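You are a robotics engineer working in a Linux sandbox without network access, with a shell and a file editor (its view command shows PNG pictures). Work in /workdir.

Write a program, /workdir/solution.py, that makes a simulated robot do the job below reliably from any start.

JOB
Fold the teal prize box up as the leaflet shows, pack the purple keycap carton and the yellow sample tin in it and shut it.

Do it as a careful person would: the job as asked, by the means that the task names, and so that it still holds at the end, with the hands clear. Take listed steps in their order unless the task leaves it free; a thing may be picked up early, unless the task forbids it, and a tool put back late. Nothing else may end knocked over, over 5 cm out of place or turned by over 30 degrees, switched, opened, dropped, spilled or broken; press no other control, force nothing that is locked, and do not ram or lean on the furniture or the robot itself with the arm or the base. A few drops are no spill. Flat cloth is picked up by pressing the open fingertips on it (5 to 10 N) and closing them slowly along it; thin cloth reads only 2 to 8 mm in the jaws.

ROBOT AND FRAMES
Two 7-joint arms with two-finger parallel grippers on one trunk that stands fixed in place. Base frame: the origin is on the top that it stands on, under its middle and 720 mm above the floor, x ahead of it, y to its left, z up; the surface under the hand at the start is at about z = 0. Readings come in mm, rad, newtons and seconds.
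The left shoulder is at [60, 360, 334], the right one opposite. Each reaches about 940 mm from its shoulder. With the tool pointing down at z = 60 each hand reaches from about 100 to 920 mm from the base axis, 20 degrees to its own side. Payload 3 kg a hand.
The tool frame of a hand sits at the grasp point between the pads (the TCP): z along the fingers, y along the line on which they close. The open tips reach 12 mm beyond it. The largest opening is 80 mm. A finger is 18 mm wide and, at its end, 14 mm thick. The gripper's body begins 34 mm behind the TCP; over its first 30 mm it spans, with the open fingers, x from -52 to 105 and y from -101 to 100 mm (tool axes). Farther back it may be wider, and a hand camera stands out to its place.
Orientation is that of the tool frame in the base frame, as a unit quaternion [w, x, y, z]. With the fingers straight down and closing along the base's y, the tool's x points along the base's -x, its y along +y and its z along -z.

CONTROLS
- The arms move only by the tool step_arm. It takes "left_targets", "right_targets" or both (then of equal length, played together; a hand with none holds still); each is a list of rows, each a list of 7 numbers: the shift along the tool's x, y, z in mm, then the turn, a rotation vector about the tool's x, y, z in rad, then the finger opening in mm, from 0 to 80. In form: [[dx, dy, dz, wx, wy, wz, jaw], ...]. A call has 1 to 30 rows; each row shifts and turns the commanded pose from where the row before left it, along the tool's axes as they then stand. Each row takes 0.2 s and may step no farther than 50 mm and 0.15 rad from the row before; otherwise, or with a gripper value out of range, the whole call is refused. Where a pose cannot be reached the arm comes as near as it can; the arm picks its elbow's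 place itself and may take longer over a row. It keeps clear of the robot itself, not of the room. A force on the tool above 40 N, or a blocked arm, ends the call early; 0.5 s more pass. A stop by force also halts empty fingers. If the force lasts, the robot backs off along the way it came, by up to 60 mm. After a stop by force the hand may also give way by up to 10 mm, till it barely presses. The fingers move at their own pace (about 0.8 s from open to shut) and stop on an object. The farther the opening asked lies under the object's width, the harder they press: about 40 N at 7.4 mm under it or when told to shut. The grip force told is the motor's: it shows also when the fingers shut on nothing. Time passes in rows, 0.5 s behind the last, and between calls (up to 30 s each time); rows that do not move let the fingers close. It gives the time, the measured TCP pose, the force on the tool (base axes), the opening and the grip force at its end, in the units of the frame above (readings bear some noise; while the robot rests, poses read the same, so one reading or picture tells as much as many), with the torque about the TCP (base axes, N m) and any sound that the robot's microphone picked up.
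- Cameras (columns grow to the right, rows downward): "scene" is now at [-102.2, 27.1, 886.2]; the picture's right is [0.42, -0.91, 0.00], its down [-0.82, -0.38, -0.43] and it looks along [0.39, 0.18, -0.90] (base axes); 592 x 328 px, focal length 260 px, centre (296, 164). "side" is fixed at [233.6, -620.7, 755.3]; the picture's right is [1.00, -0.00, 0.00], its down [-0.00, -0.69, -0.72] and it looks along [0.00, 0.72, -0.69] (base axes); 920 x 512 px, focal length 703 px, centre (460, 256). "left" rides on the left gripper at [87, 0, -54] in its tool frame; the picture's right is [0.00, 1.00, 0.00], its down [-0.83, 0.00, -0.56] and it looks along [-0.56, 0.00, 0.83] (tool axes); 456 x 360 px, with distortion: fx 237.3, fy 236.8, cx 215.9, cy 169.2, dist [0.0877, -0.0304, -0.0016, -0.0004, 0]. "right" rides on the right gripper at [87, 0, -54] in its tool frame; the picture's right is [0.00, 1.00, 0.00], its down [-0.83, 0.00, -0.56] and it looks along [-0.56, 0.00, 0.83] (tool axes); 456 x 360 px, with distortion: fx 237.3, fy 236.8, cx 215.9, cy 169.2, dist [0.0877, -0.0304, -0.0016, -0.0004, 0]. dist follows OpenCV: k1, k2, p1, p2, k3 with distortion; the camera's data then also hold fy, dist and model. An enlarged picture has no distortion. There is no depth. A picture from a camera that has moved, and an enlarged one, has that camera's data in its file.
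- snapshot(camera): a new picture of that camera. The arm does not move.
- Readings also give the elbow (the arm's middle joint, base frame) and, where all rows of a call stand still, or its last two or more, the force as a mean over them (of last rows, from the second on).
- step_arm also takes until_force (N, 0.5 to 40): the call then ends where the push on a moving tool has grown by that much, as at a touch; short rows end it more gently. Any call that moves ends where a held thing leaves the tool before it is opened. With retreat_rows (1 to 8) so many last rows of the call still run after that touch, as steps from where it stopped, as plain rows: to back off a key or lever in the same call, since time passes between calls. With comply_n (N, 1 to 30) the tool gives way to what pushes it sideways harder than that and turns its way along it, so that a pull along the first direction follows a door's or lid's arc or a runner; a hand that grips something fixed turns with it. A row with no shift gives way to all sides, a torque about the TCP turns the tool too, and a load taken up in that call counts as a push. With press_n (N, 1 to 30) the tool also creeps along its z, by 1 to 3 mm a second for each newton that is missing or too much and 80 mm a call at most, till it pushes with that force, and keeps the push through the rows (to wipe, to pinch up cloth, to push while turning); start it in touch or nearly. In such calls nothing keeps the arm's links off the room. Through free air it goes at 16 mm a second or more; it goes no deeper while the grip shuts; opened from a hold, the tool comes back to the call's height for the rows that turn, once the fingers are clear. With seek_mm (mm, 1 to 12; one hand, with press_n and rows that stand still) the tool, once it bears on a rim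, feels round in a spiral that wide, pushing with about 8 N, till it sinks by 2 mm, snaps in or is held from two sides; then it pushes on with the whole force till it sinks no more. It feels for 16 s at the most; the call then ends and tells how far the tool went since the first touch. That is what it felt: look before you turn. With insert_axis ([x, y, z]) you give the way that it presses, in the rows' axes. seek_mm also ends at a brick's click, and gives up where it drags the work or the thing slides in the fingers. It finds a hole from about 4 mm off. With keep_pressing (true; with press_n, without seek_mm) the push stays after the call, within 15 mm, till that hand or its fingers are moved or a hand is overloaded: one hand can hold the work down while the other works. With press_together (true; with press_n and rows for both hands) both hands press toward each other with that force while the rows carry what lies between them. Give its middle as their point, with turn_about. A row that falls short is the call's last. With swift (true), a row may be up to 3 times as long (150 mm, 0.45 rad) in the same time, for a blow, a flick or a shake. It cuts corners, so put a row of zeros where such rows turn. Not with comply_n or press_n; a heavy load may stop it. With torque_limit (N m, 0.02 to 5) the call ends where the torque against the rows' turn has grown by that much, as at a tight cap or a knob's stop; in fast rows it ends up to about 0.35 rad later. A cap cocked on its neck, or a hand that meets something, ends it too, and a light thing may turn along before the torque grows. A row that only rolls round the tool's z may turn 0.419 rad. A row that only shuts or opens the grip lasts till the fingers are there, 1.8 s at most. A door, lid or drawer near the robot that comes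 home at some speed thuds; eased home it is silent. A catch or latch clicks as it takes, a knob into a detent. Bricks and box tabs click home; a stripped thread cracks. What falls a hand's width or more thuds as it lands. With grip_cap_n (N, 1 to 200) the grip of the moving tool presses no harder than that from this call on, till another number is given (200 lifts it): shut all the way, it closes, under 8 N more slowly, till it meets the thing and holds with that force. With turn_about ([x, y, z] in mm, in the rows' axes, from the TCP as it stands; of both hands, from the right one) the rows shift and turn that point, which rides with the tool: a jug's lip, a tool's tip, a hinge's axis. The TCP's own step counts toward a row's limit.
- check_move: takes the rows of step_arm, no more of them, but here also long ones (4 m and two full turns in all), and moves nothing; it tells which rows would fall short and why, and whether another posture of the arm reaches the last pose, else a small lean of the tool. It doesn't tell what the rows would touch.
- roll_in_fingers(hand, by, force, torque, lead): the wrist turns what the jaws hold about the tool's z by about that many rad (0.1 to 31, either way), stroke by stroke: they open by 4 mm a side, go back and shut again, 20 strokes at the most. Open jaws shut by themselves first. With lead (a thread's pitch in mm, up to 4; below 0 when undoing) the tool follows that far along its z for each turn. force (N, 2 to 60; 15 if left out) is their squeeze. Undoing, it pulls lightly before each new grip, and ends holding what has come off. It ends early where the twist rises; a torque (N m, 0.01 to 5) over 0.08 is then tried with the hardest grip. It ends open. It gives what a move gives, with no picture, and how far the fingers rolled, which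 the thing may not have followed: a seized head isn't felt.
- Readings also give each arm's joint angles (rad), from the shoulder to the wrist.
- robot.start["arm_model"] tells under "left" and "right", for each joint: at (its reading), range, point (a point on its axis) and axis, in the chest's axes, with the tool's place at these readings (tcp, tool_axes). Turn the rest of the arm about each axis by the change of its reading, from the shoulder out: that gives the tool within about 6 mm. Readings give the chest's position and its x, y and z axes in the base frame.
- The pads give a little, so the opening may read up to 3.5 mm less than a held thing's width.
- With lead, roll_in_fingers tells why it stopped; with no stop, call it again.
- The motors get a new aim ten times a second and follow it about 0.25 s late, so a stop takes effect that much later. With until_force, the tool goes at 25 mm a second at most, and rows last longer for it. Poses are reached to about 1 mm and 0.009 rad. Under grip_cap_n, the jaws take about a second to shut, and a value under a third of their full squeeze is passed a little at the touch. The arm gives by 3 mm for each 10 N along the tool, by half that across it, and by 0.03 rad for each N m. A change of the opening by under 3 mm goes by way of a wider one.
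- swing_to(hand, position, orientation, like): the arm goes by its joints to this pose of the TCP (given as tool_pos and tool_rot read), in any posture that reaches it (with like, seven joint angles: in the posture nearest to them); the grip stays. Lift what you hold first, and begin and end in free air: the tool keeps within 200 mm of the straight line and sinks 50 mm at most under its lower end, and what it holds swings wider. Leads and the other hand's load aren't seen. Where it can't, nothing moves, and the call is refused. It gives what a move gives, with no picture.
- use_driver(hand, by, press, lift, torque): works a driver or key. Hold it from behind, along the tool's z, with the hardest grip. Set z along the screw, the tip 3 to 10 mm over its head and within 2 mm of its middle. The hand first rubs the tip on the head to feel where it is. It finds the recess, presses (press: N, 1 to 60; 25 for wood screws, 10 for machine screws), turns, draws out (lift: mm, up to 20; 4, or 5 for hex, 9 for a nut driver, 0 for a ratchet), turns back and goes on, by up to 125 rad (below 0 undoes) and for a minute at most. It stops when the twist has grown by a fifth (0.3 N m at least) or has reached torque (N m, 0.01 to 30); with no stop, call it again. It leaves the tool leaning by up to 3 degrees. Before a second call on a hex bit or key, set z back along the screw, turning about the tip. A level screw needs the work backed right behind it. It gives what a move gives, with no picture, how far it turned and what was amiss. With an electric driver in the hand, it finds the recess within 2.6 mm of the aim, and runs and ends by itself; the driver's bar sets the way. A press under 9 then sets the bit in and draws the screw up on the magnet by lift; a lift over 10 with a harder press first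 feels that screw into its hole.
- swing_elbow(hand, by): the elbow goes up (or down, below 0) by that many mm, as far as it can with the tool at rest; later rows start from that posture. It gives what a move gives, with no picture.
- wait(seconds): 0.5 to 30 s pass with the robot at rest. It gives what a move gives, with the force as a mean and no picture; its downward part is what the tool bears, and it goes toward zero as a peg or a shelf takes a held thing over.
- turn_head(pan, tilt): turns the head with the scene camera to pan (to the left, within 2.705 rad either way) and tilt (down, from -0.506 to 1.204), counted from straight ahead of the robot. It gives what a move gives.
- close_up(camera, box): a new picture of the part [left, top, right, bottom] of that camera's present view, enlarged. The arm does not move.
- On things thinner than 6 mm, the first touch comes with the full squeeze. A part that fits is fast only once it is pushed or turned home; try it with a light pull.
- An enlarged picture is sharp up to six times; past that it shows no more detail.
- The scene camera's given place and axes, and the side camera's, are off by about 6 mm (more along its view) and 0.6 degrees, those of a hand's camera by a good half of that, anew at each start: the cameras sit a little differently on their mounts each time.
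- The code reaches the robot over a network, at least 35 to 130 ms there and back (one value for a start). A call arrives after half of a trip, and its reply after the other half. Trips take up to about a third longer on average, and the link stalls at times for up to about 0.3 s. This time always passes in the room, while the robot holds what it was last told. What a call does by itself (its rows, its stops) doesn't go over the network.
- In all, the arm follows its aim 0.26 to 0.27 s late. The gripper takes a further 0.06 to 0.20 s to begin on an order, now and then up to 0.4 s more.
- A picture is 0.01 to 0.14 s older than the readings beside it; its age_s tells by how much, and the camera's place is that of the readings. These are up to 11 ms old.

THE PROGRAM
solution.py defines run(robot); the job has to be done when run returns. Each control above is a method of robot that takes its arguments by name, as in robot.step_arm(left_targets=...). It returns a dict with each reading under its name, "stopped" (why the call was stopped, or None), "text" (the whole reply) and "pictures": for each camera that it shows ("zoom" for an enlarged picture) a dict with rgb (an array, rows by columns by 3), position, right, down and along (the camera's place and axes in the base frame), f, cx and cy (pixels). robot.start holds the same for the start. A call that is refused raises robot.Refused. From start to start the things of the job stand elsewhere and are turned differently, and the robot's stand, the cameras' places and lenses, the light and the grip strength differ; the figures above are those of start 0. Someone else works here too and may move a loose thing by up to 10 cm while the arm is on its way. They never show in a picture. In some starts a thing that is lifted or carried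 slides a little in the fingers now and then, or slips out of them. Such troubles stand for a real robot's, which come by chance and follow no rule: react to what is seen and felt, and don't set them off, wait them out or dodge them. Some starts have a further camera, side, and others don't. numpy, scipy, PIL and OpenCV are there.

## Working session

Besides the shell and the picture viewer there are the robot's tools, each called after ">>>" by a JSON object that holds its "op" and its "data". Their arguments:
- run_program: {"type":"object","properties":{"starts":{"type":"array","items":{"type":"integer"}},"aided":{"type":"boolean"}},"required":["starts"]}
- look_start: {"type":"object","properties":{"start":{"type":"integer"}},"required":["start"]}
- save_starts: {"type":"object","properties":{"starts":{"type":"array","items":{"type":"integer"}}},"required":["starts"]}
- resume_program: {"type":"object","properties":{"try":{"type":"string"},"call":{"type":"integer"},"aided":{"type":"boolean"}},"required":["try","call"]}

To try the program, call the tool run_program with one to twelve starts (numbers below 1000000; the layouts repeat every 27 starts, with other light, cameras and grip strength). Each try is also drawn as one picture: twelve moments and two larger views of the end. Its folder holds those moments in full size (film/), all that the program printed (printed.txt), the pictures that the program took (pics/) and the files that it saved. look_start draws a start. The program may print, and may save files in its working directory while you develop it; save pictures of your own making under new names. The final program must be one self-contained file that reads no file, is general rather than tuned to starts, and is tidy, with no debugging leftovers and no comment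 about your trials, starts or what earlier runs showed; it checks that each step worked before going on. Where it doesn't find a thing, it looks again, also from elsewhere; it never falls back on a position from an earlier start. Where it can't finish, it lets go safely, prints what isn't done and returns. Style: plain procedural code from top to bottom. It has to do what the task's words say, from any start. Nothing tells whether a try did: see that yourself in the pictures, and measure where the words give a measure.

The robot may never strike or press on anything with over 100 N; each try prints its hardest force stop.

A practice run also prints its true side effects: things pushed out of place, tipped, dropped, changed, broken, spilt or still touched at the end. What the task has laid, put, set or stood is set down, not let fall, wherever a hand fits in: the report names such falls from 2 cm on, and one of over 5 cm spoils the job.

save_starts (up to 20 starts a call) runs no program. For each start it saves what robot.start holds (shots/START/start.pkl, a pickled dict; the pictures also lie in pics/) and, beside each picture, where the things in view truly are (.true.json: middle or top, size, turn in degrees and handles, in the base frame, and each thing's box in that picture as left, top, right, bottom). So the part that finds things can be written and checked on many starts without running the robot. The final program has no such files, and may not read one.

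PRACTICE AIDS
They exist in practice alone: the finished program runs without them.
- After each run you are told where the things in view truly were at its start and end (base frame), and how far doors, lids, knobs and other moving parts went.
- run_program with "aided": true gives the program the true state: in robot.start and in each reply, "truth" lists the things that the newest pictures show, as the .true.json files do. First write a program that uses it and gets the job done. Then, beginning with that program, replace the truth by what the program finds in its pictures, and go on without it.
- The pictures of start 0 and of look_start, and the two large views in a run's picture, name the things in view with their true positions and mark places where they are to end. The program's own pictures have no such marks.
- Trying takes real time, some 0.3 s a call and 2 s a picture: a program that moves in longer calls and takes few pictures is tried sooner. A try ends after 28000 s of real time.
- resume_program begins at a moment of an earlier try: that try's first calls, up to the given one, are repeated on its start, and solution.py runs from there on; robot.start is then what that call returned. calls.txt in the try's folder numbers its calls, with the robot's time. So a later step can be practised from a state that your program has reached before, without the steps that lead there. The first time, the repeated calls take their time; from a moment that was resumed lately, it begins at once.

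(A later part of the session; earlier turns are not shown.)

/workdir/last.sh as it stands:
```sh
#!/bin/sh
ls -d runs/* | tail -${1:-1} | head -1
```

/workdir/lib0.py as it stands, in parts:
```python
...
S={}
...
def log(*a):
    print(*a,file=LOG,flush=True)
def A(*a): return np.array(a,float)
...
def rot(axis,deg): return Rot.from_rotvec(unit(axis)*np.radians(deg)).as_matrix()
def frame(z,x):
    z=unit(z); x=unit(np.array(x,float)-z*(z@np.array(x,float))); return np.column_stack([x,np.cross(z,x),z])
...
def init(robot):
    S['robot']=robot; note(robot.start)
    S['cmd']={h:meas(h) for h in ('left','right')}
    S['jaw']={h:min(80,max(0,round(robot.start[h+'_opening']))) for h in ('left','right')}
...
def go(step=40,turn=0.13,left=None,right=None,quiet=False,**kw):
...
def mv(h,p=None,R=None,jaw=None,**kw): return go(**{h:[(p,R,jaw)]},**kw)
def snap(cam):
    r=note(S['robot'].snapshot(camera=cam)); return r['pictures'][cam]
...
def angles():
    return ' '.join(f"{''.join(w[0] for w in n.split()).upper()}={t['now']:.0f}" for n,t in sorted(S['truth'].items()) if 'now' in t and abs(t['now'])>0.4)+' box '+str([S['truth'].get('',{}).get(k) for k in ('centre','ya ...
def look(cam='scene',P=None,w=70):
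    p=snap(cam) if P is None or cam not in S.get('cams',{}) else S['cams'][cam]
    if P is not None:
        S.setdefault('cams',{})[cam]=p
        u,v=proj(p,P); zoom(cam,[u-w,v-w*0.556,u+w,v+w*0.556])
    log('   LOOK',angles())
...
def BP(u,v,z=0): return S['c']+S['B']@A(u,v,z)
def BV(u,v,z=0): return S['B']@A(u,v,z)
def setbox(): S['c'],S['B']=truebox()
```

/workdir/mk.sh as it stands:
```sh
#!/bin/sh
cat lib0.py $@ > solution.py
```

View /workdir/tmp/a.png

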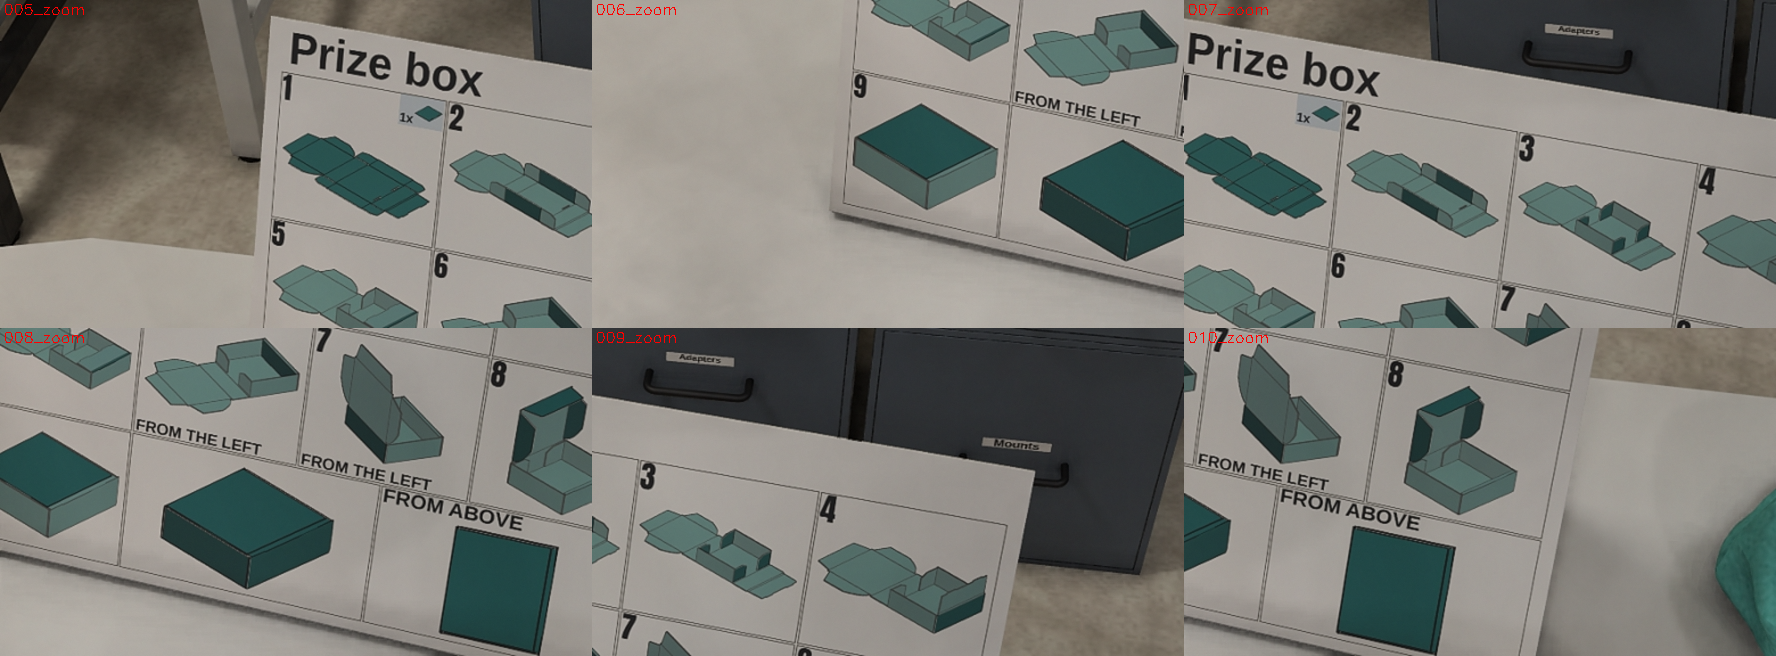

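```bash
cd /workdir; cat > arm.py <<'E'
import numpy as np
from scipy.spatial.transform import Rotation as Rot
np.set_printoptions(precision=2, suppress=True, linewidth=200)
LOW=np.array([-2.862,-1.728,-2.862,0.105,-2.862,-0.576,-3.648]); HIGH=np.array([2.862,1.728,2.862,3.037,2.862,3.124,2.077])
PTS=np.array([[0,0,0],[0,0,0],[0,0,0],[82.5,0,316],[0,0,700],[0,0,700],[-88,0,807],[-88,0,907.]])
def fk(q,side):
    q=np.asarray(q,float); n=q.shape[:-1]
    R=np.broadcast_to(np.eye(3),n+(3,3)); p=np.broadcast_to(np.array([60,360.*side,334]),n+(3,))
    P=[];Ax=[];Rs=[]
    for i in range(7):
        a=q[...,i]*(-side if i%2==0 else 1); c,s=np.cos(a)[...,None],np.sin(a)[...,None]
        x,y,z=R[...,0],R[...,1],R[...,2]
        P.append(p); Ax.append(z*-side if i%2==0 else y)
        R=np.stack([c*x+s*y,c*y-s*x,z],-1) if i%2==0 else np.stack([c*x-s*z,y,c*z+s*x],-1)
        Rs.append(R); p=p+R@(PTS[i+1]-PTS[i])
    return p,R,np.stack(P,-2),np.stack(Ax,-2),Rs
if __name__=='__main__':
    import json,pickle
    d=pickle.load(open('shots/0/start.pkl','rb'))
    for h,s in(('left',1),('right',-1)): print(fk(d[h+'_joint angles'],s)[:2],d[h+'_tool_pos'])
    rec=json.load(open('runs/016_start11/rec.json'))
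    for a in rec:
        q=np.array(a['q0']); p0,R0=fk(q,-1)[:2]; p1,R1=fk(np.array(a['q1']),-1)[:2]
        rv=Rot.from_matrix(R0.T@R1).as_rotvec()
        for k in range(1,61):
            pt=p0+(p1-p0)*k/60; Rt=R0@Rot.from_rotvec(rv*k/60).as_matrix()
            for it in range(2):
                p,R,P,Ax,_=fk(q,-1); J=np.vstack([np.cross(Ax,p-P).T/1000,Ax.T])
                e=np.r_[(pt-p)/1000,Rot.from_matrix(Rt@R.T).as_rotvec()]
                q=q+np.linalg.pinv(J)@e
        print(a['tag'].ljust(6),np.round(a['p1']),np.array(a['q1']),'err',q-a['q1'],np.round(p1-a['p1'],1),a['short'])
E
python3 arm.py
```

```text
(array([503.92, 444.19, 315.04]), array([[-1., -0.,  0.],
       [-0.,  1.,  0.],
       [-0.,  0., -1.]])) [504.1, 444.2, 314.8]
(array([617.24,   1.27, 262.58]), array([[-1.,  0., -0.],
       [ 0.,  1.,  0.],
       [ 0.,  0., -1.]])) [617.1, 1.0, 262.8]
       [400. -50. 200.] [ 1.11 -0.06 -0.37  2.52 -0.04  0.68  0.77] err [ 0.05 -0.   -0.05 -0.   -0.    0.    0.  ] [-1.  -0.6  0. ] False
still  [400. -50. 150.] [ 1.67  0.11 -0.91  2.53  0.17  0.55  0.62] err [ 0.  0. -0. -0.  0.  0. -0.] [-0.5  0.4  0.1] False
still  [400. -50. 150.] [ 1.67  0.11 -0.91  2.53  0.17  0.55  0.62] err [0. 0. 0. 0. 0. 0. 0.] [-0.5  0.4  0.1] False
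still  [400. -50. 150.] [ 1.67  0.11 -0.91  2.53  0.17  0.55  0.62] err [0. 0. 0. 0. 0. 0. 0.] [-0.5  0.4  0.1] False
down   [400. -50. 100.] [ 1.54  0.29 -0.73  2.51  0.44  0.45  0.42] err [ 0.01  0.   -0.01 -0.    0.01  0.   -0.01] [-0.2  0.5 -0.5] False
up     [400. -50. 150.] [ 1.64  0.11 -0.88  2.53  0.16  0.55  0.63] err [ 0.02  0.   -0.01 -0.    0.01  0.   -0.  ] [0.4 0.6 0.5] False
down   [400. -50. 100.] [ 1.56  0.29 -0.75  2.51  0.46  0.46  0.41] err [-0.03 -0.01  0.03  0.   -0.02 -0.01  0.02] [-1.   0.1 -0.7] False
up     [400. -50. 150.] [ 1.68  0.12 -0.92  2.53  0.17  0.55  0.62] err [ 0.01  0.   -0.01 -0.    0.01  0.   -0.  ] [0.1 0.7 0.4] False
       [300. 100. 100.] [ 1.77  0.41 -0.64  2.31  0.46  0.55  0.77] err [-0.01 -0.    0.01  0.   -0.01 -0.    0.01] [-0.4 -1.3  1.4] False
       [300. 100. 100.] [ 1.48  0.35 -0.36  2.33  0.24  0.5  -0.65] err [ 0.  0. -0. -0.  0.  0. -0.] [-0.5 -0.1  0.1] False
       [400. -50. 150.] [ 1.56  0.1  -0.8   2.53  0.14  0.55  0.64] err [ 0.02  0.   -0.02 -0.    0.01  0.   -0.  ] [0.3 1.9 0.1] False
still  [400. -50. 150.] [-0.21  0.12  0.93  2.53 -0.18  0.55  0.86] err [-0.  0.  0. -0. -0.  0.  0.] [0.4 0.2 0. ] False
still  [400. -50. 150.] [-0.21  0.12  0.93  2.53 -0.18  0.55  0.86] err [0. 0. 0. 0. 0. 0. 0.] [0.4 0.2 0. ] False
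still  [400. -50. 150.] [-0.21  0.12  0.93  2.53 -0.18  0.55  0.86] err [0. 0. 0. 0. 0. 0. 0.] [0.4 0.2 0. ] False
down   [400. -50. 100.] [-0.08  0.29  0.75  2.51 -0.45  0.46  1.06] err [-0.01  0.    0.01 -0.   -0.01  0.    0.  ] [-0.9  0.1 -0.6] False
up     [400. -50. 150.] [-0.2   0.12  0.92  2.53 -0.17  0.55  0.86] err [-0.01  0.    0.01 -0.   -0.    0.    0.  ] [ 0.1  0.7 -0.1] False
down   [400. -50. 100.] [-0.1   0.29  0.77  2.51 -0.46  0.46  1.07] err [ 0.02 -0.01 -0.02  0.    0.02 -0.   -0.01] [-0.6 -0.7 -0.1] False
up     [400. -50. 150.] [-0.23  0.12  0.94  2.53 -0.17  0.55  0.86] err [-0.01  0.    0.01 -0.   -0.    0.    0.  ] [ 0.3 -0.7  0.2] False
       [300. 100. 100.] [ 0.29  0.46  0.75  2.3  -0.58  0.58  1.49] err [ 0.01 -0.   -0.01  0.    0.   -0.   -0.  ] [-0.2  0.2 -0.6] False
       [300. 100. 100.] [ 0.04  0.62  1.    2.27 -0.86  0.7   0.1 ] err [ 0. -0. -0.  0.  0. -0. -0.] [-0.  -0.4 -0.6] False
       [400. -50. 150.] [-0.36  0.15  1.06  2.53 -0.26  0.56  0.93] err [ 0.01 -0.   -0.01  0.    0.01 -0.   -0.  ] [-0.2 -0.8 -1.3] False
       [ 330. -300.  100.] [-0.67 -0.37  1.21  3.04  0.99  0.42 -0.43] err [ 0.39  0.13 -0.51  0.05 -0.41 -0.13  0.27] [-1.5 -0.9 -0.4] False
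       [ 290. -300.   70.] [-0.83 -0.88  1.66  3.03  1.57  0.87 -0.69] err [ 0.15  0.67 -0.38  0.06 -0.51 -0.64  0.23] [10.7 -0.6  6.3] True
       [ 260. -300.   70.] [-0.83 -0.88  1.67  3.04  1.58  0.87 -0.69] err [ 0. -0.  0.  0.  0.  0.  0.] [39.9 -1.1  5.5] True
       [ 230. -300.   70.] [-0.83 -0.87  1.67  3.03  1.56  0.87 -0.68] err [ 0. -0.  0. -0.  0.  0. -0.] [70.1  0.3  5.4] True
       [ 230. -300.   70.] [-0.83 -0.87  1.67  3.03  1.57  0.87 -0.71] err [ 0. -0.  0.  0.  0.  0.  0.] [69.3 -0.2  4.6] True
       [ 330. -200.   70.] [-0.83 -0.86  1.77  2.84  1.5   0.83 -1.47] err [ 0.01 -0.02 -0.   -0.    0.01  0.02 -0.  ] [ 0.3 -1.7  0.3] False
       [ 330. -200.  200.] [-0.53 -1.13  1.21  2.86  1.1   1.25 -0.25] err [ 0.  0. -0.  0. -0. -0.  0.] [-0.5  0.   0.4] False
       [250.   0. 100.] [-0.49 -0.9   1.76  2.58  1.31  0.92  0.23] err [ 0.04 -0.23 -0.04 -0.01  0.13  0.21 -0.04] [ 0.4  1.  -3.4] False
       [150. 100. 100.] [-0.63 -0.47  2.11  2.46  0.8   0.57 -0.75] err [ 0.21 -0.29 -0.21 -0.04  0.33  0.24 -0.2 ] [-0.5 -1.1 -0.5] False
       [100. 150. 100.] [-1.06 -0.36  2.59  2.35  0.39  0.52 -0.35] err [ 0.43 -0.2  -0.42 -0.04  0.41  0.14 -0.28] [-1.3 -1.3 -0.5] False
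       [300.   0. 100.] [-1.   -0.36  2.1   2.58  0.71  0.48  0.48] err [-0.08  0.05  0.07  0.01 -0.09 -0.03  0.07] [ 0.6  0.3 -2.4] False
```

```bash
cd /workdir
cat > prim.py <<'E'
UP=A(0,0,1)
def tool(xdir,lean=(0,0)):
    R=frame([0,0,-1],xdir); l=A(lean[0],lean[1],0); n=np.linalg.norm(l)
    return R if n<1e-6 else rot(np.cross(UP,l),n)@R
def corners(R,jaw=0): return np.array([[x,y,12.2] for x in(-8.6,8.6) for y in(-14.5-jaw/2,14.5+jaw/2)])@R.T
def tipat(P,R,d=None,jaw=0):
    C=corners(R,jaw); o=C.mean(0); o[2]=C[:,2].min()
    if d is not None: o=o+d*((C-o)@d).max()
    return np.array(P,float)-o
def ang(): log('      ',angles())
def lift(h,z=130):
    p,R=S['cmd'][h]
    if p[2]<z-1: mv(h,[p[0],p[1],z],quiet=True)
def travel(h,p,R,jaw=None,z=130):
    lift(h,z); go(**{h:[([p[0],p[1],max(z,p[2])],R,jaw),(p,R)]},quiet=True)
def hold(h,P,R,jaw=78,N=28,keep=True):
    travel(h,tipat(P+A(0,0,6),R,jaw=jaw),R,jaw)
    mv(h,tipat(P-A(0,0,4),R,jaw=jaw),step=1,until_force=3)
    go(**{h:[(None,None)]*6},press_n=N,insert_axis=list(R.T@-UP),**({'keep_pressing':True} if keep else {}))
def arc(H,o,r,t,lap):
    t=np.radians(t); e=o*np.cos(t)+UP*np.sin(t); n=o*np.sin(t)-UP*np.cos(t)
    return H+e*r+1.5*n-UP*lap if t<=np.pi/2 else H+e*(r-lap)+1.5*n
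def edge(h,H,o,r,R,gap=6):
    travel(h,tipat(H+o*(r+gap)+UP*3.5,R,-o),R,0)
    mv(h,tipat(H+o*(r+gap)-UP*6,R,-o),step=0.7,until_force=2)
    go(**{h:[(S['cmd'][h][0]-o*(gap-1.5),None)]},step=1,press_n=2,insert_axis=list(R.T@-UP))
def fold(h,H,o,r,R,peak,P=7,t1=55,lap=18):
    edge(h,H,o,r,R)
    ax=list(R.T@-o); p0=S['cmd'][h][0]+UP*0.4
    go(**{h:[(p0,None)]*6},press_n=P,insert_axis=ax); ang()
    p0=S['cmd'][h][0]
    go(**{h:[(p0+arc(H,o,r,t,0)-arc(H,o,r,0,0),None) for t in [1,2.5,*np.arange(5,t1+1,3.5)]]},press_n=P,insert_axis=ax); ang()
    rest=0.65*(t1-16)
    go(**{h:[(tipat(arc(H,o,r,t,2)+o*(t1-t)*0.12,R,-o),None) for t in np.linspace(t1,rest,6)]+[(tipat(arc(H,o,r,rest,lap)+o*4,R,-o),None)]},step=8); ang()
    go(**{h:[(None,None)]*4},press_n=3,insert_axis=ax); ang()
    p0=S['cmd'][h][0]
    go(**{h:[(p0+arc(H,o,r,t,0)-arc(H,o,r,rest,0),None) for t in np.arange(rest,70,4)]},press_n=4,insert_axis=ax); ang()
    go(**{h:[(tipat(arc(H,o,r,t,lap),R,-o),None) for t in [*np.arange(74,peak,5),peak]]}); ang()
    go(**{h:[(tipat(arc(H,o,r,t,lap),R,-o),None) for t in np.linspace(peak,92,5)]+[(tipat(arc(H,o,r,90,lap)+o*24,R,-o),None)]},step=10); ang()
E
cat > exp.py <<'E'
def run(robot):
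    init(robot); setbox(); log(angles())
    mv('left',[420,420,300],quiet=True)
    R=tool(BV(-1,0)); 
    if R[0,0]>0 or R[1,0]>0.7: R=tool(BV(1,0))
    R=tool(BV(0,-1))
    hold('right',BP(0,0,3),R,N=12,keep=False)
    p,R=S['cmd']['right']; yaw=np.degrees(np.arctan2(*S['B'][1::-1,0])); log('yaw',yaw)
    R2=rot(UP,0-yaw)@R
    go(right=[(A(220,100,p[2]),R2),(A(340,50,p[2]),R2)],step=12,turn=0.07,press_n=12); ang()
    lift('right'); mv('right',[340,-250,200],quiet=True)
    look('scene'); setbox()
    hold('left',BP(0,215,3),tool(BV(0,1),BV(0,15)[:2]) if 0 else tool(BV(-1,0),BV(0,0)[:2]),N=29)
    fold('right',BP(89.5,10,1.5),BV(1,0),53.5,tool(BV(-1,0)),132)
    look('scene',BP(0,0))
    fold('right',BP(-89.5,10,1.5),BV(-1,0),53.5,tool(BV(-1,0)),132)
    lift('right'); look('scene',BP(0,0))
E
./mk.sh prim.py exp.py; python3 - <<'E'
import json
th={}
for c in ['scene','side','left','right']:
    for t in json.load(open(f'/workdir/shots/23/pics/000_{c}.true.json'))['things']: th[t['name']]=t
for n,t in th.items():
    if 'box ' not in n: print(n,{k:v for k,v in t.items() if k not in('name','box')})
E
```

```text
teal prize box {'centre': [121.0, 161.0, 2.0], 'size': [179.0, 153.0, 3.0], 'yaw': -83.0, 'tilt': 0, 'foot_top_z': [0.0, 3.0]}
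purple keycap carton {'centre': [94.0, 625.0, 16.0], 'size': [50.0, 95.0, 17.0], 'yaw': -34.0, 'tilt': 0, 'foot_top_z': [7.0, 24.0]}
yellow sample tin {'centre': [162.0, 579.0, 16.0], 'size': [48.0, 78.0, 17.0], 'yaw': -34.0, 'tilt': 0, 'foot_top_z': [7.0, 24.0]}
prizes board {'centre': [121.0, 593.0, 4.0], 'size': [160.0, 160.0, 7.0], 'yaw': -34.0, 'tilt': 0, 'foot_top_z': [0.0, 7.0]}
leaflet {'centre': [648.0, 267.0, 133.0], 'size': [420.0, 193.0, 265.0], 'yaw': -90.0, 'tilt': 0, 'foot_top_z': [0.0, 265.0]}
orange t-shirt {'centre': [358.0, 668.0, 28.0], 'corners': [[373.0, 546.0, 16.0], [465.0, 625.0, 19.0], [357.0, 772.0, 23.0], [241.0, 698.0, 12.0]], 'top_z': 94.0}
teal t-shirt {'centre': [606.0, -289.0, 28.0], 'corners': [[607.0, -393.0, 23.0], [723.0, -318.0, 12.0], [591.0, -167.0, 16.0], [499.0, -245.0, 19.0]], 'top_z': 94.0}
folded purple t-shirt {'centre': [364.0, -276.0, 10.0], 'size': [215.0, 244.0, 21.0], 'yaw': -91.0, 'tilt': 0, 'foot_top_z': [0.0, 21.0]}
```

>>> {"op": "run_program", "data": {"starts": [23], "aided": true}}

```text
start 23: the program ran to its end; ended at 157 s after 48 calls; force stops 2, the hardest at 40 N; side effects: prize box lid is still touched; picture: runs/017_start23/film.png
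truly, at the start (base frame, mm): teal prize box middle [121.0, 161.0, 2.0], turned -83.0 degrees; purple keycap carton middle [94.0, 625.0, 16.0], turned -34.0 degrees; teal prize box inside top [122.0, 161.0, 3.0], turned -83.0 degrees; yellow sample tin middle [162.0, 579.0, 16.0], turned -34.0 degrees; prizes board middle [121.0, 593.0, 4.0], turned -34.0 degrees; leaflet middle [648.0, 267.0, 133.0], turned -90.0 degrees; teal prize box right lid wing middle [336.0, 80.0, 2.0], turned to 0.0 degrees (shut 90.0, open 0.0); teal prize box lid flap middle [413.0, 195.0, 2.0], turned to -0.0 degrees (shut 90.0, open 0.0); orange t-shirt middle [358.0, 668.0, 28.0]; teal t-shirt middle [606.0, -289.0, 28.0]; teal prize box lid middle [321.0, 184.0, 2.0], turned to -0.0 degrees (shut 90.0, open 0.0); folded purple t-shirt middle [370.0, -281.0, 31.0], turned -89.0 degrees; teal prize box right back ear middle [236.0, 57.0, 2.0], turned to 0.0 degrees (shut 90.0, open 0.0); folded purple t-shirt middle [364.0, -276.0, 10.0], turned -91.0 degrees
truly, at the end (base frame, mm): teal prize box middle [139.0, 157.0, 2.0], turned -80.0 degrees; purple keycap carton middle [94.0, 625.0, 16.0], turned -34.0 degrees; teal prize box inside top [141.0, 157.0, 3.0], turned -80.0 degrees; yellow sample tin middle [162.0, 579.0, 16.0], turned -34.0 degrees; teal prize box lid middle [337.0, 193.0, 2.0], turned to -0.0 degrees (shut 90.0, open 0.0); teal prize box lid flap middle [429.0, 210.0, 2.0], turned to 0.1 degrees (shut 90.0, open 0.0); teal prize box right lid wing middle [359.0, 90.0, 2.0], turned to 0.1 degrees (shut 90.0, open 0.0); teal prize box left lid wing middle [322.0, 297.0, 2.0], turned to 0.1 degrees (shut 90.0, open 0.0); teal prize box back wall middle [241.0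, 175.0, 2.0], turned to -0.0 degrees (shut 90.0, open 0.0); teal prize box right side middle [160.0, 43.0, 2.0], turned to 0.4 degrees (shut 90.0, open 0.0); teal prize box right back ear middle [261.0, 61.0, 2.0], turned to 0.1 degrees (shut 90.0, open 0.0); teal prize box left back ear middle [220.0, 289.0, 2.0], turned to 0.1 degrees (shut 90.0, open 0.0); teal prize box front wall middle [38.0, 138.0, 2.0], turned to 0.0 degrees (shut 90.0, open 0.0); teal prize box right front ear middle [59.0, 24.0, 2.0], turned to -0.0 degrees (shut 90.0, open 0.0); teal prize box left side middle [119.0, 271.0, 2.0], turned to 0.1 degrees (shut 90.0, open 0.0); teal prize box wall top middle [8.0, 133.0, 2.0], turned to 0.0 degrees (shut 90.0, open 0.0)
truly, parts that move: teal prize box right lid wing turns from 90 (shut) to 0 (open) degrees: 0 at the start, 0 to 0.1 on the way, 0.1 at the end; teal prize box lid flap turns from 90 (shut) to 0 (open) degrees: -0 at the start, -0 to 0.1 on the way, 0.1 at the end; teal prize box lid turns from 90 (shut) to 0 (open) degrees: -0 at the start, -0 to -0 on the way, -0 at the end; teal prize box right back ear turns from 90 (shut) to 0 (open) degrees: 0 at the start, 0 to 0.2 on the way, 0.1 at the end; teal prize box left lid wing turns from 90 (shut) to 0 (open) degrees: 0 at the start, 0 to 0.1 on the way, 0.1 at the end; teal prize box left back ear turns from 90 (shut) to 0 (open) degrees: 0 at the start, 0 to 0.1 on the way, 0.1 at the end; teal prize box back wall turns from 90 (shut) to 0 (open) degrees: -0 at the start, -0.1 to -0 on the way, -0 at the end; teal prize box front wall turns from 90 (shut) to 0 (open) degrees: -0 at the start, -0 to -0 on the way, 0 at the end
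```

```bash
cd /workdir; cat $(./last.sh)/log.txt
```

```text
 box [[121.0, 161.0, 2.0], -83.0, 0]
t9 r [-0.5 -0.  15.5] e [-0.5 -0.   0. ] 0.002 F [0.2 0.1 0. ] j 80.0 0.0 STOP row 9 (right hand): the force on the tool changed by as much as was asked; 
t11 r [-0.7  0.1 15.3] e [-0.7  0.1  0. ] 0.002 F [ 1.3 -1.3 12.1] j 80.0 0.1  
yaw -83.0
t13 r [18.8 25.3 15.4] e [0. 0. 0.] 0.000 F [-0.3 -0.4  1. ] j 80.1 0.1 STOP row 8 (right hand): the force on the tool passed its limit at 40 N (the re 
        box [[140.0, 152.0, 2.0], -79.0, 0]
   LOOK  box [[140.0, 152.0, 2.0], -79.0, 0]
t24 l [ -0.1 213.4  15.5] e [-0.1 -1.6  0. ] 0.004 F [0.4 0.3 0.6] j 80.0 0.1 STOP row 6 (left hand): the force on the tool changed by as much as was asked;  
t25 l [ -0.2 213.5  15.1] e [-0.2 -1.5  0. ] 0.004 F [-2.1 -2.  27.4] j 79.9 0.1  
t32 r [160.4   6.1  12.4] e [ 2.8 -3.9  0. ] 0.004 F [-0.6  0.3  0.6] j 0.0 15.2 STOP row 9 (right hand): the force on the tool changed by as much as was asked; 
t34 r [155.7   6.2  12.3] e [ 2.6 -3.8  0. ] 0.004 F [0.5 0.6 1.2] j 0.0 14.9  
t35 r [151.5   6.   12.4] e [0. 0. 0.] 0.000 F [0.9 0.3 0.4] j 2.4 0.1 STOP row 4 (right hand): the force on the tool passed its limit at 40 N (the re 
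        box [[140.0, 152.0, 2.0], -79.0, 0]
t39 r [95.3  6.1 55.7] e [-0.   0.2 -0.7] 0.002 F [-0.8  0.8 -0.3] j 0.2 0.1  
       RS=0 box [[139.0, 157.0, 2.0], -80.0, 0]
t42 r [151.    9.8  18.2] e [-0.1 -0.2  0.9] 0.002 F [0.3 0.5 0.3] j 0.2 0.1  
       RS=0 box [[139.0, 157.0, 2.0], -80.0, 0]
t43 r [147.6   9.3  17.9] e [ 0.  -0.7  0.6] 0.000 F [ 0.1  0.3 -0.5] j 0.2 0.1  
       RS=0 box [[139.0, 157.0, 2.0], -80.0, 0]
t46 r [103.7   9.7  46.2] e [ 0.  -0.2  0.9] 0.002 F [-0.1  0.9  0.2] j 0.2 0.1  
       RS=0 box [[139.0, 157.0, 2.0], -80.0, 0]
t50 r [75.8  9.2 41.7] e [ 0.4 -0.8  0.6] 0.002 F [ 0.4  0.8 -0.3] j 0.2 0.0  
       RS=0 box [[139.0, 157.0, 2.0], -80.0, 0]
t52 r [122.9   9.1  50.3] e [-0.7 -0.9  1.1] 0.002 F [ 0.2 -0.5 -0.4] j 0.2 0.1  
       RS=0 box [[139.0, 157.0, 2.0], -80.0, 0]
   LOOK RS=0 box [[139.0, 157.0, 2.0], -80.0, 0]
t54 r [100.6  10.1 130.6] e [0. 0. 0.] 0.000 F [ 0.1 -0.5  0.1] j 0.2 0.1  ["right hand out of reach, approached as far as the arm can: row 1 (row 1: the arm would meet the robot's body; short by 12.0 mm and 0.0 rad)"]
t61 r [ 87.5   9.2 124.6] e [ 5.8 -0.9  3. ] 0.002 F [ 0.4  0.5 -0.4] j 0.2 0.0  
t67 r [ 83.8  10.4 121.7] e [21.1  0.3  9.1] 0.002 F [-0.3  0.9  0.3] j 0.2 0.2  
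t74 r [ 77.9  12.2 117.8] e [34.1  2.1 14.2] 0.003 F [-0.3  0.1 -0.2] j 0.2 0.0  
t80 r [ 70.2  14.1 114. ] e [45.3  4.  19.5] 0.003 F [-0.8  0.3 -0.3] j 0.2 0.0  
t87 r [ 60.3  15.5 108.1] e [54.4  5.4 22.6] 0.003 F [0.5 0.3 0. ] j 0.2 0.0  
t94 r [ 49.3  17.9 103.8] e [62.4  7.9 27.3] 0.010 F [-0.2  0.   0. ] j 0.2 0.1  
t100 r [ 41.6  19.5 100.9] e [73.6  9.5 33.4] 0.011 F [ 0.3 -0.2  0.4] j 0.2 0.0  
t107 r [35.1 21.6 98.4] e [86.  11.6 39.9] 0.018 F [ 0.3  0.9 -0.4] j 0.2 0.0  
t114 r [34.5 21.9 97.8] e [104.4  11.9  48.3] 0.018 F [-0.2  0.1 -0.1] j 0.2 0.1  
t120 r [29.7 23.7 94.6] e [118.5  13.6  54.1] 0.018 F [0.3 1.3 0.3] j 0.2 0.1  
t127 r [27.5 23.8 94.3] e [135.3  13.8  62.9] 0.018 F [-0.   0.5  0. ] j 0.2 0.0  
t133 r [24.3 24.4 91.6] e [151.   14.4  69.2] 0.018 F [-0.1 -0.1  0. ] j 0.2 0.1  
t139 r [21.4 26.5 90.2] e [ 1.  16.4 -2.2] 0.029 F [ 0.6 -0.   0.4] j 0.2 0.0 STOP row 27 (right hand): the force on the tool changed by as much as was asked 
t141 r [25.4 26.7 87.6] e [ 0.5 16.6  0. ] 0.029 F [-0.1  0.1  0. ] j 0.2 0.1  
t143 r [37.5 26.2 87.4] e [-0.1 16.1 -0.6] 0.031 F [-0.2 -0.9  0.7] j 0.2 0.0  
        box [[139.0, 157.0, 2.0], -80.0, 0]
t147 r [ 93.9  26.9 129.8] e [-0.1 16.7 -2.1] 0.031 F [-0.2  0.  -0.1] j 0.2 0.1  
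        box [[139.0, 157.0, 2.0], -80.0, 0]
t150 r [ 24.7  27.1 107.3] e [0. 0. 0.] 0.000 F [-0.4  1.2 -0.1] j 0.2 0.1  ["right hand out of reach, approached as far as the arm can: row 10 (row 10: the arm would meet the robot's body; short by 5.0 mm and 0.0 rad)"]
        box [[139.0, 157.0, 2.0], -80.0, 0]
t151 r [ 28.2  27.  107. ] e [-0.  -0.1 -0.2] 0.003 F [-0.3 -0.3  0.4] j 0.2 0.0  
        box [[139.0, 157.0, 2.0], -80.0, 0]
t154 r [ 70.3  26.9 134.5] e [-0.  -0.5 -0.4] 0.002 F [-1.1 -0.1 -0.2] j 0.2 0.0  
        box [[139.0, 157.0, 2.0], -80.0, 0]
t155 r [ 36.2  24.1 116. ] e [0. 0. 0.] 0.000 F [-0.4  0.1  0.4] j 0.2 0.0  ["right hand out of reach, approached as far as the arm can: row 2 (row 2: the arm would meet the robot's body; short by 29.0 mm and 0.0 rad)"]
        box [[139.0, 157.0, 2.0], -80.0, 0]
t156 r [ 36.3  24.  116.1] e [0. 0. 0.] 0.000 F [ 0.1 -0.4 -0.2] j 0.2 0.1  ["right hand out of reach, approached as far as the arm can: row 1 (row 1: the arm would meet the robot's body; short by 11.0 mm and 0.0 rad)"]
        box [[139.0, 157.0, 2.0], -80.0, 0]
   LOOK  box [[139.0, 157.0, 2.0], -80.0, 0]
```

```bash
cd /workdir; grep -n -B3 -A22 "passed its limit" $(./last.sh)/full.txt | grep -v -E "left_|chest|head|elbow" | cut -c1-420
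```

```text
134-stops so far: 1, the hardest at 40 N
135:stopped in row 8 (right hand): the force on the tool passed its limit at 40 N (the readings are from after the stop); the commanded pose is now the measured one 
136-
137-t: 14.6
146-right_tool_pos: [148.4, 144.6, 128.1]
147-right_tool_rot: [0.001, -0.268, 0.963, 0.001]
148-right_contact_force: [-0.5, 0.2, -0.6]
149-right_wrist_torque: [0.0, 0.0, 0.02]
150-right_opening: 80.1
151-right_grip_force: 0.1
152-right_joint angles: [0.85, 0.279, 0.525, 2.354, -0.267, 0.555, 1.044]
154-right joints allow a turn about the tool's z of: [1.222, -5.236]
--
354-stops so far: 2, the hardest at 40 N
355:stopped in row 4 (right hand): the force on the tool passed its limit at 40 N (the readings are from after the stop); the commanded pose is now the measured one 
356-
357-t: 38.8
366-right_tool_pos: [164.2, 59.6, 55.7]
367-right_tool_rot: [0.0, 0.635, 0.773, 0.001]
368-right_contact_force: [0.6, 0.9, -0.3]
369-right_wrist_torque: [0.01, -0.02, -0.01]
370-right_opening: 0.2
371-right_grip_force: 0.1
372-right_joint angles: [-0.702, -0.557, 2.201, 2.515, 1.051, 0.515, 1.967]
374-right joints allow a turn about the tool's z of: [0.0, -6.109]
```

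View /workdir/runs/017_start23/film.png

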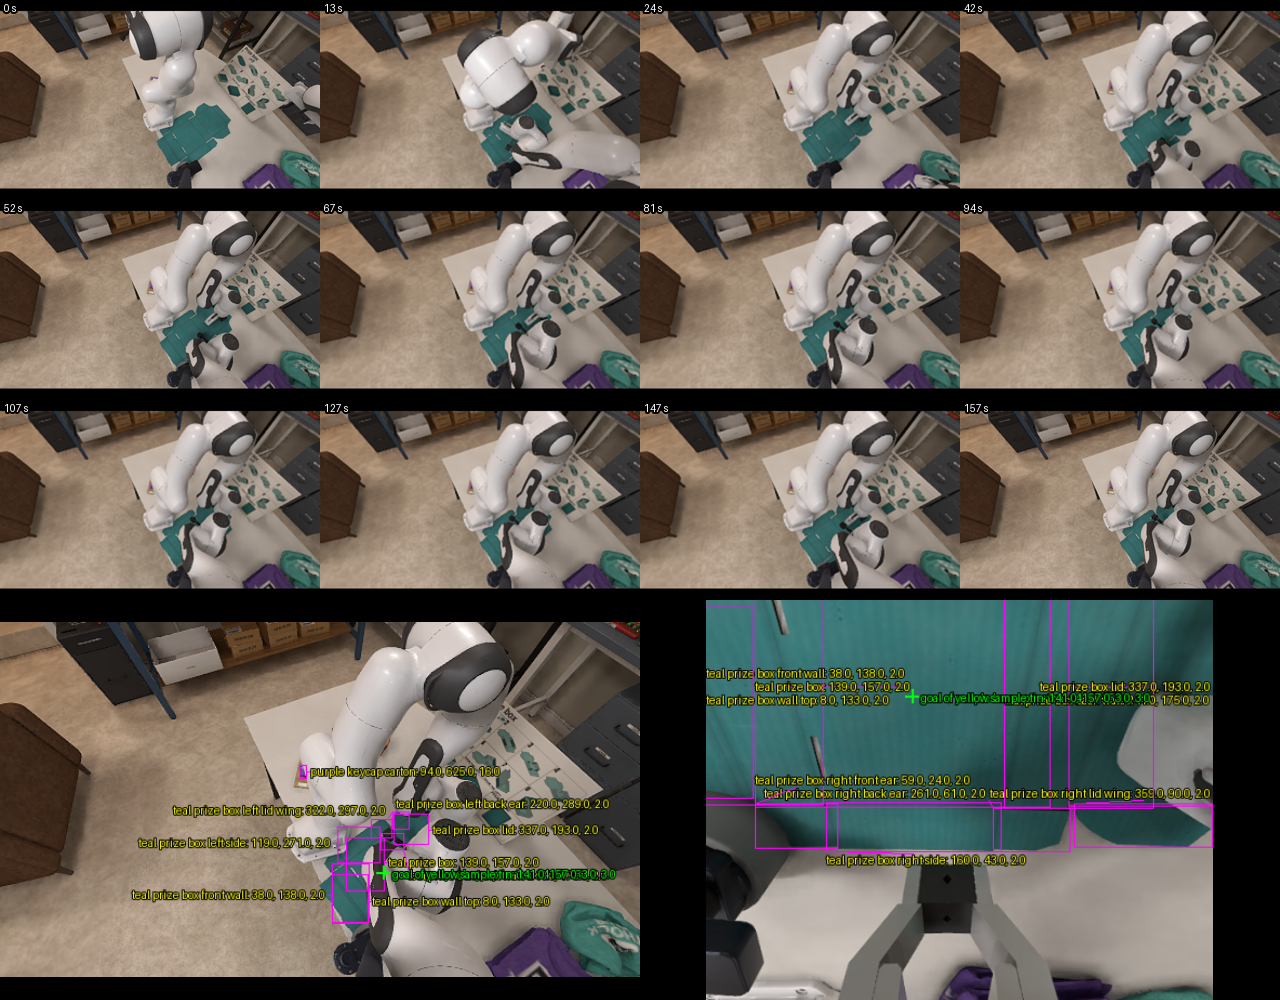

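```bash
cd /workdir; cat > exp.py <<'E'
def run(robot):
    init(robot); setbox(); log(angles()); S['B']=np.eye(3); S['c']=A(0,0,0)
    mv('left',[420,520,330],quiet=True)
    R=tool([-1,0,0])
    snap('scene')
    hold('right',A(200,150,3),R,N=6,keep=False)
    def drag(d,step,N,a=0,turn=0.05):
        p,R=S['cmd']['right']; log('drag',d,step,N,a)
        go(right=[(p+A(*d,0),rot(UP,a)@R)],step=step,turn=turn,press_n=N); log('      T',S['r']['right_wrist_torque'],angles())
    drag((10,0),1,6); drag((10,0),1,6); drag((20,0),3,6); drag((30,0),6,6)
    drag((0,-30),3,6); drag((0,-30),6,4); drag((0,-30),6,12);drag((0,-30),12,6); drag((0,40),12,3)
    drag((0,0),3,6,10,0.02); drag((0,0),3,6,15,0.05); drag((0,0),3,6,15,0.1)
    drag((-40,40),6,6,0); drag((-40,-40),6,6,0); drag((-40,-20),6,6,0)
    lift('right'); look('scene')
E
./mk.sh prim.py exp.py
```

```text
(no output)
```

>>> {"op": "run_program", "data": {"starts": [23], "aided": true}}

```text
start 23: the program ran to its end; ended at 42 s after 22 calls; force stops 1, the hardest at 40 N; side effects: none; picture: runs/018_start23/film.png
truly, at the start (base frame, mm): teal prize box middle [121.0, 161.0, 2.0], turned -83.0 degrees; purple keycap carton middle [94.0, 625.0, 16.0], turned -34.0 degrees; teal prize box inside top [122.0, 161.0, 3.0], turned -83.0 degrees; yellow sample tin middle [162.0, 579.0, 16.0], turned -34.0 degrees; prizes board middle [121.0, 593.0, 4.0], turned -34.0 degrees; leaflet middle [648.0, 267.0, 133.0], turned -90.0 degrees; teal prize box right lid wing middle [336.0, 80.0, 2.0], turned to 0.0 degrees (shut 90.0, open 0.0); teal prize box lid flap middle [413.0, 195.0, 2.0], turned to -0.0 degrees (shut 90.0, open 0.0); orange t-shirt middle [358.0, 668.0, 28.0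]; teal t-shirt middle [606.0, -289.0, 28.0]; teal prize box lid middle [321.0, 184.0, 2.0], turned to -0.0 degrees (shut 90.0, open 0.0); folded purple t-shirt middle [370.0, -281.0, 31.0], turned -89.0 degrees; teal prize box right back ear middle [236.0, 57.0, 2.0], turned to 0.0 degrees (shut 90.0, open 0.0); folded purple t-shirt middle [364.0, -276.0, 10.0], turned -91.0 degrees
truly, at the end (base frame, mm): teal prize box middle [92.0, 69.0, 2.0], turned -76.0 degrees; purple keycap carton middle [94.0, 625.0, 16.0], turned -34.0 degrees; teal prize box inside top [94.0, 69.0, 3.0], turned -76.0 degrees; yellow sample tin middle [162.0, 579.0, 16.0], turned -34.0 degrees; teal prize box right side middle [120.0, -44.0, 2.0], turned to -0.0 degrees (shut 90.0, open 0.0); teal prize box right back ear middle [220.0, -19.0, 2.0], turned to 0.1 degrees (shut 90.0, open 0.0); teal prize box back wall middle [193.0, 94.0, 2.0], turned to 0.0 degrees (shut 90.0, open 0.0); teal prize box right front ear middle [21.0, -69.0, 2.0], turned to 0.0 degrees (shut 90.0, open 0.0); teal prize box front wall middle [-8.0, 44.0, 2.0], turned to 0.0 degrees (shut 90.0, open 0.0); teal prize box right lid wing middle [316.0, 16.0, 2.0], turned to 0.1 degrees (shut 90.0, open 0.0); teal prize box lid middle [288.0, 117.0, 2.0], turned to -0.0 degrees (shut 90.0, open 0.0); teal prize box left side middle [65.0, 182.0, 2.0], turned to 0.1 degrees (shut 90.0, open 0.0); teal prize box left back ear middle [164.0, 206.0, 2.0], turned to 0.2 degrees (shut 90.0, open 0.0); teal prize box wall top middle [-37.0, 37.0, 2.0], turned to 0.0 degrees (shut 90.0, open 0.0); teal prize box inner wall middle [-65.0, 30.0, 2.0], turned to 0.0 degrees (shut 90.0, open 0.0); teal prize box left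 lid wing middle [266.0, 220.0, 2.0], turned to 0.1 degrees (shut 90.0, open 0.0)
truly, parts that move: teal prize box right lid wing turns from 90 (shut) to 0 (open) degrees: 0 at the start, 0 to 0.1 on the way, 0.1 at the end; teal prize box lid flap turns from 90 (shut) to 0 (open) degrees: -0 at the start, -0 to -0 on the way, 0 at the end; teal prize box lid turns from 90 (shut) to 0 (open) degrees: -0 at the start, -0 to -0 on the way, -0 at the end; teal prize box right back ear turns from 90 (shut) to 0 (open) degrees: 0 at the start, 0 to 0.1 on the way, 0.1 at the end; teal prize box left lid wing turns from 90 (shut) to 0 (open) degrees: 0 at the start, 0 to 0.1 on the way, 0.1 at the end; teal prize box back wall turns from 90 (shut) to 0 (open) degrees: -0 at the start, -0 to -0 on the way, 0 at the end; teal prize box right side turns from 90 (shut) to 0 (open) degrees: -0 at the start, -0 to 0.1 on the way, -0 at the end; teal prize box left back ear turns from 90 (shut) to 0 (open) degrees: 0 at the start, 0 to 0.2 on the way, 0.2 at the end
```

```bash
cd /workdir; cat $(./last.sh)/log.txt
```

```text
 box [[121.0, 161.0, 2.0], -83.0, 0]
t9 r [200.  150.5  15.1] e [0.  0.5 0. ] 0.002 F [ 0.3 -0.3 -0.3] j 80.1 0.0 STOP row 8 (right hand): the force on the tool changed by as much as was asked; 
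t10 r [200.1 150.6  15.1] e [0.1 0.6 0. ] 0.000 F [-0.5 -2.3  7.6] j 80.1 0.0  
drag (10, 0) 1 6 0
t13 r [209.  150.9  15.5] e [-1.   0.9  0. ] 0.000 F [-2.9 -1.7  9.2] j 80.1 0.1  
      T [-0.07, 0.02, -0.01]  box [[127.0, 162.0, 2.0], -83.0, 0]
drag (10, 0) 1 6 0
t16 r [220.1 150.4  15.2] e [0.1 0.4 0. ] 0.000 F [-2.2  0.4  6.4] j 80.0 0.1  
      T [-0.01, 0.04, 0.01]  box [[136.0, 162.0, 2.0], -83.0, 0]
drag (20, 0) 3 6 0
t18 r [239.8 149.6  15.4] e [-0.2 -0.4  0. ] 0.002 F [-3.   0.   6.4] j 79.6 0.1  
      T [-0.02, 0.06, -0.03]  box [[148.0, 162.0, 2.0], -83.0, 0]
drag (30, 0) 6 6 0
t19 r [270.9 150.1  15.2] e [0.9 0.1 0. ] 0.002 F [-1.9  0.6  4.6] j 79.9 0.1  
      T [0.03, 0.0, 0.02]  box [[161.0, 162.0, 2.0], -82.0, 0]
drag (0, -30) 3 6 0
t22 r [270.4 120.7  15.4] e [0.4 0.7 0. ] 0.002 F [0.9 2.9 6.7] j 79.4 0.1  
      T [-0.06, -0.02, 0.01]  box [[161.0, 150.0, 2.0], -83.0, 0]
drag (0, -30) 6 4 0
t24 r [270.4  89.8  15.4] e [ 0.4 -0.2  0. ] 0.002 F [-1.   1.4  3.8] j 80.2 0.2  
      T [0.04, 0.01, 0.02]  box [[162.0, 139.0, 2.0], -83.0, 0]
drag (0, -30) 6 12 0
t25 r [270.7  61.6  15.1] e [0.7 1.6 0. ] 0.004 F [0.7 4.5 9.9] j 79.3 0.0  
      T [-0.09, -0.02, -0.03]  box [[164.0, 122.0, 2.0], -84.0, 0]
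drag (0, -30) 12 6 0
t26 r [270.5  31.1  15.5] e [0.5 1.1 0. ] 0.002 F [1.  3.2 7. ] j 79.3 0.1  
      T [0.0, -0.02, -0.01]  box [[165.0, 105.0, 2.0], -85.0, 0]
drag (0, 40) 12 3 0
t27 r [270.2  36.6  15.5] e [0. 0. 0.] 0.000 F [-0.7  0.2  0.5] j 80.1 0.1 STOP row 3 (right hand): the force on the tool passed its limit at 40 N (the re 
      T [0.04, 0.0, 0.01]  box [[165.0, 107.0, 2.0], -85.0, 0]
drag (0, 0) 3 6 10
t30 r [270.4  37.9  15.3] e [0.2 1.3 0. ] 0.009 F [-1.1 -2.   6.1] j 80.0 0.1  
      T [0.0, 0.02, -0.15]  box [[161.0, 99.0, 2.0], -81.0, 0]
drag (0, 0) 3 6 15
t32 r [270.2  38.2  15.2] e [0.  1.6 0. ] 0.011 F [-2.   0.6  8.8] j 80.0 0.2  
      T [-0.08, 0.02, -0.26]  box [[157.0, 91.0, 2.0], -76.0, 0]
drag (0, 0) 3 6 15
t33 r [270.3  38.   15.3] e [0.1 1.4 0. ] 0.007 F [-1.2  1.3  6.3] j 80.0 0.0  
      T [0.05, 0.01, -0.05]  box [[153.0, 83.0, 2.0], -73.0, 0]
drag (-40, 40) 6 6 0
t36 r [230.5  76.6  15.5] e [0.3 0.  0. ] 0.004 F [ 1.9 -1.7  7.4] j 80.1 0.1  
      T [-0.04, 0.02, 0.03]  box [[138.0, 99.0, 2.0], -73.0, 0]
drag (-40, -40) 6 6 0
t38 r [191.5  37.2  15.4] e [1.3 0.6 0. ] 0.004 F [ 1.3 -0.5  3.1] j 80.1 0.1  
      T [0.01, 0.0, -0.01]  box [[114.0, 79.0, 2.0], -75.0, 0]
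drag (-40, -20) 6 6 0
t40 r [151.5  18.   15.4] e [1.3 1.4 0. ] 0.004 F [3.2 2.9 6.5] j 80.1 0.2  
      T [0.0, -0.07, -0.04]  box [[93.0, 69.0, 2.0], -76.0, 0]
   LOOK  box [[92.0, 69.0, 2.0], -76.0, 0]
```

```bash
cd /workdir; cat > exp.py <<'E'
def run(robot):
    init(robot); setbox(); log(angles()); S['B']=np.eye(3); S['c']=A(0,0,0)
    mv('left',[420,520,330],quiet=True)
    snap('scene')
    def drag(d,step,N,a=0,turn=0.05):
        p,R=S['cmd']['right']; log('drag',d,step,N,a)
        go(right=[(p+A(*d,0),rot(UP,a)@R)],step=step,turn=turn,press_n=N,insert_axis=list(R.T@-UP)); log('      T',S['r']['right_wrist_torque'],angles())
    R=tool([-1,0,0])
    log('bare table')
    hold('right',A(330,-50,0),R,N=5,keep=False)
    drag((0,10),1,5); drag((0,10),1,5); drag((10,0),1,5)
    log('card, closed, 20N')
    hold('right',A(200,150,3),R,jaw=0,N=20,keep=False)
    drag((20,0),1,20); drag((0,-20),2,20); drag((0,-30),4,20)
    log('card, pitched')
    R=tool([-1,0,0],(20,0))
    hold('right',A(220,100,3),R,jaw=78,N=10,keep=False)
    drag((20,0),1,10); drag((0,-20),2,10); drag((-20,0),2,10); drag((0,30),4,10)
    log('card, rolled')
    R=tool([-1,0,0],(0,-15))
    hold('right',A(220,100,3),R,jaw=0,N=10,keep=False)
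    drag((20,0),1,10); drag((0,-20),2,10); drag((0,20),2,10)
    log('held card')
    lift('right'); setbox(); c,B=S['c'],S['B']; S['B']=np.eye(3); S['c']=A(0,0,0)
    hold('left',c+B@A(0,240,3),tool([-1,0,0]),N=29)
    R=tool([-1,0,0])
    hold('right',c+B@A(30,-10,3),R,N=5,keep=False)
    drag((-10,0),1,5); drag((-10,0),1,5); drag((10,0),1,5); drag((10,0),1,5)
    lift('right'); lift('left'); look('scene')
E
./mk.sh prim.py exp.py
```

```text
(no output)
```

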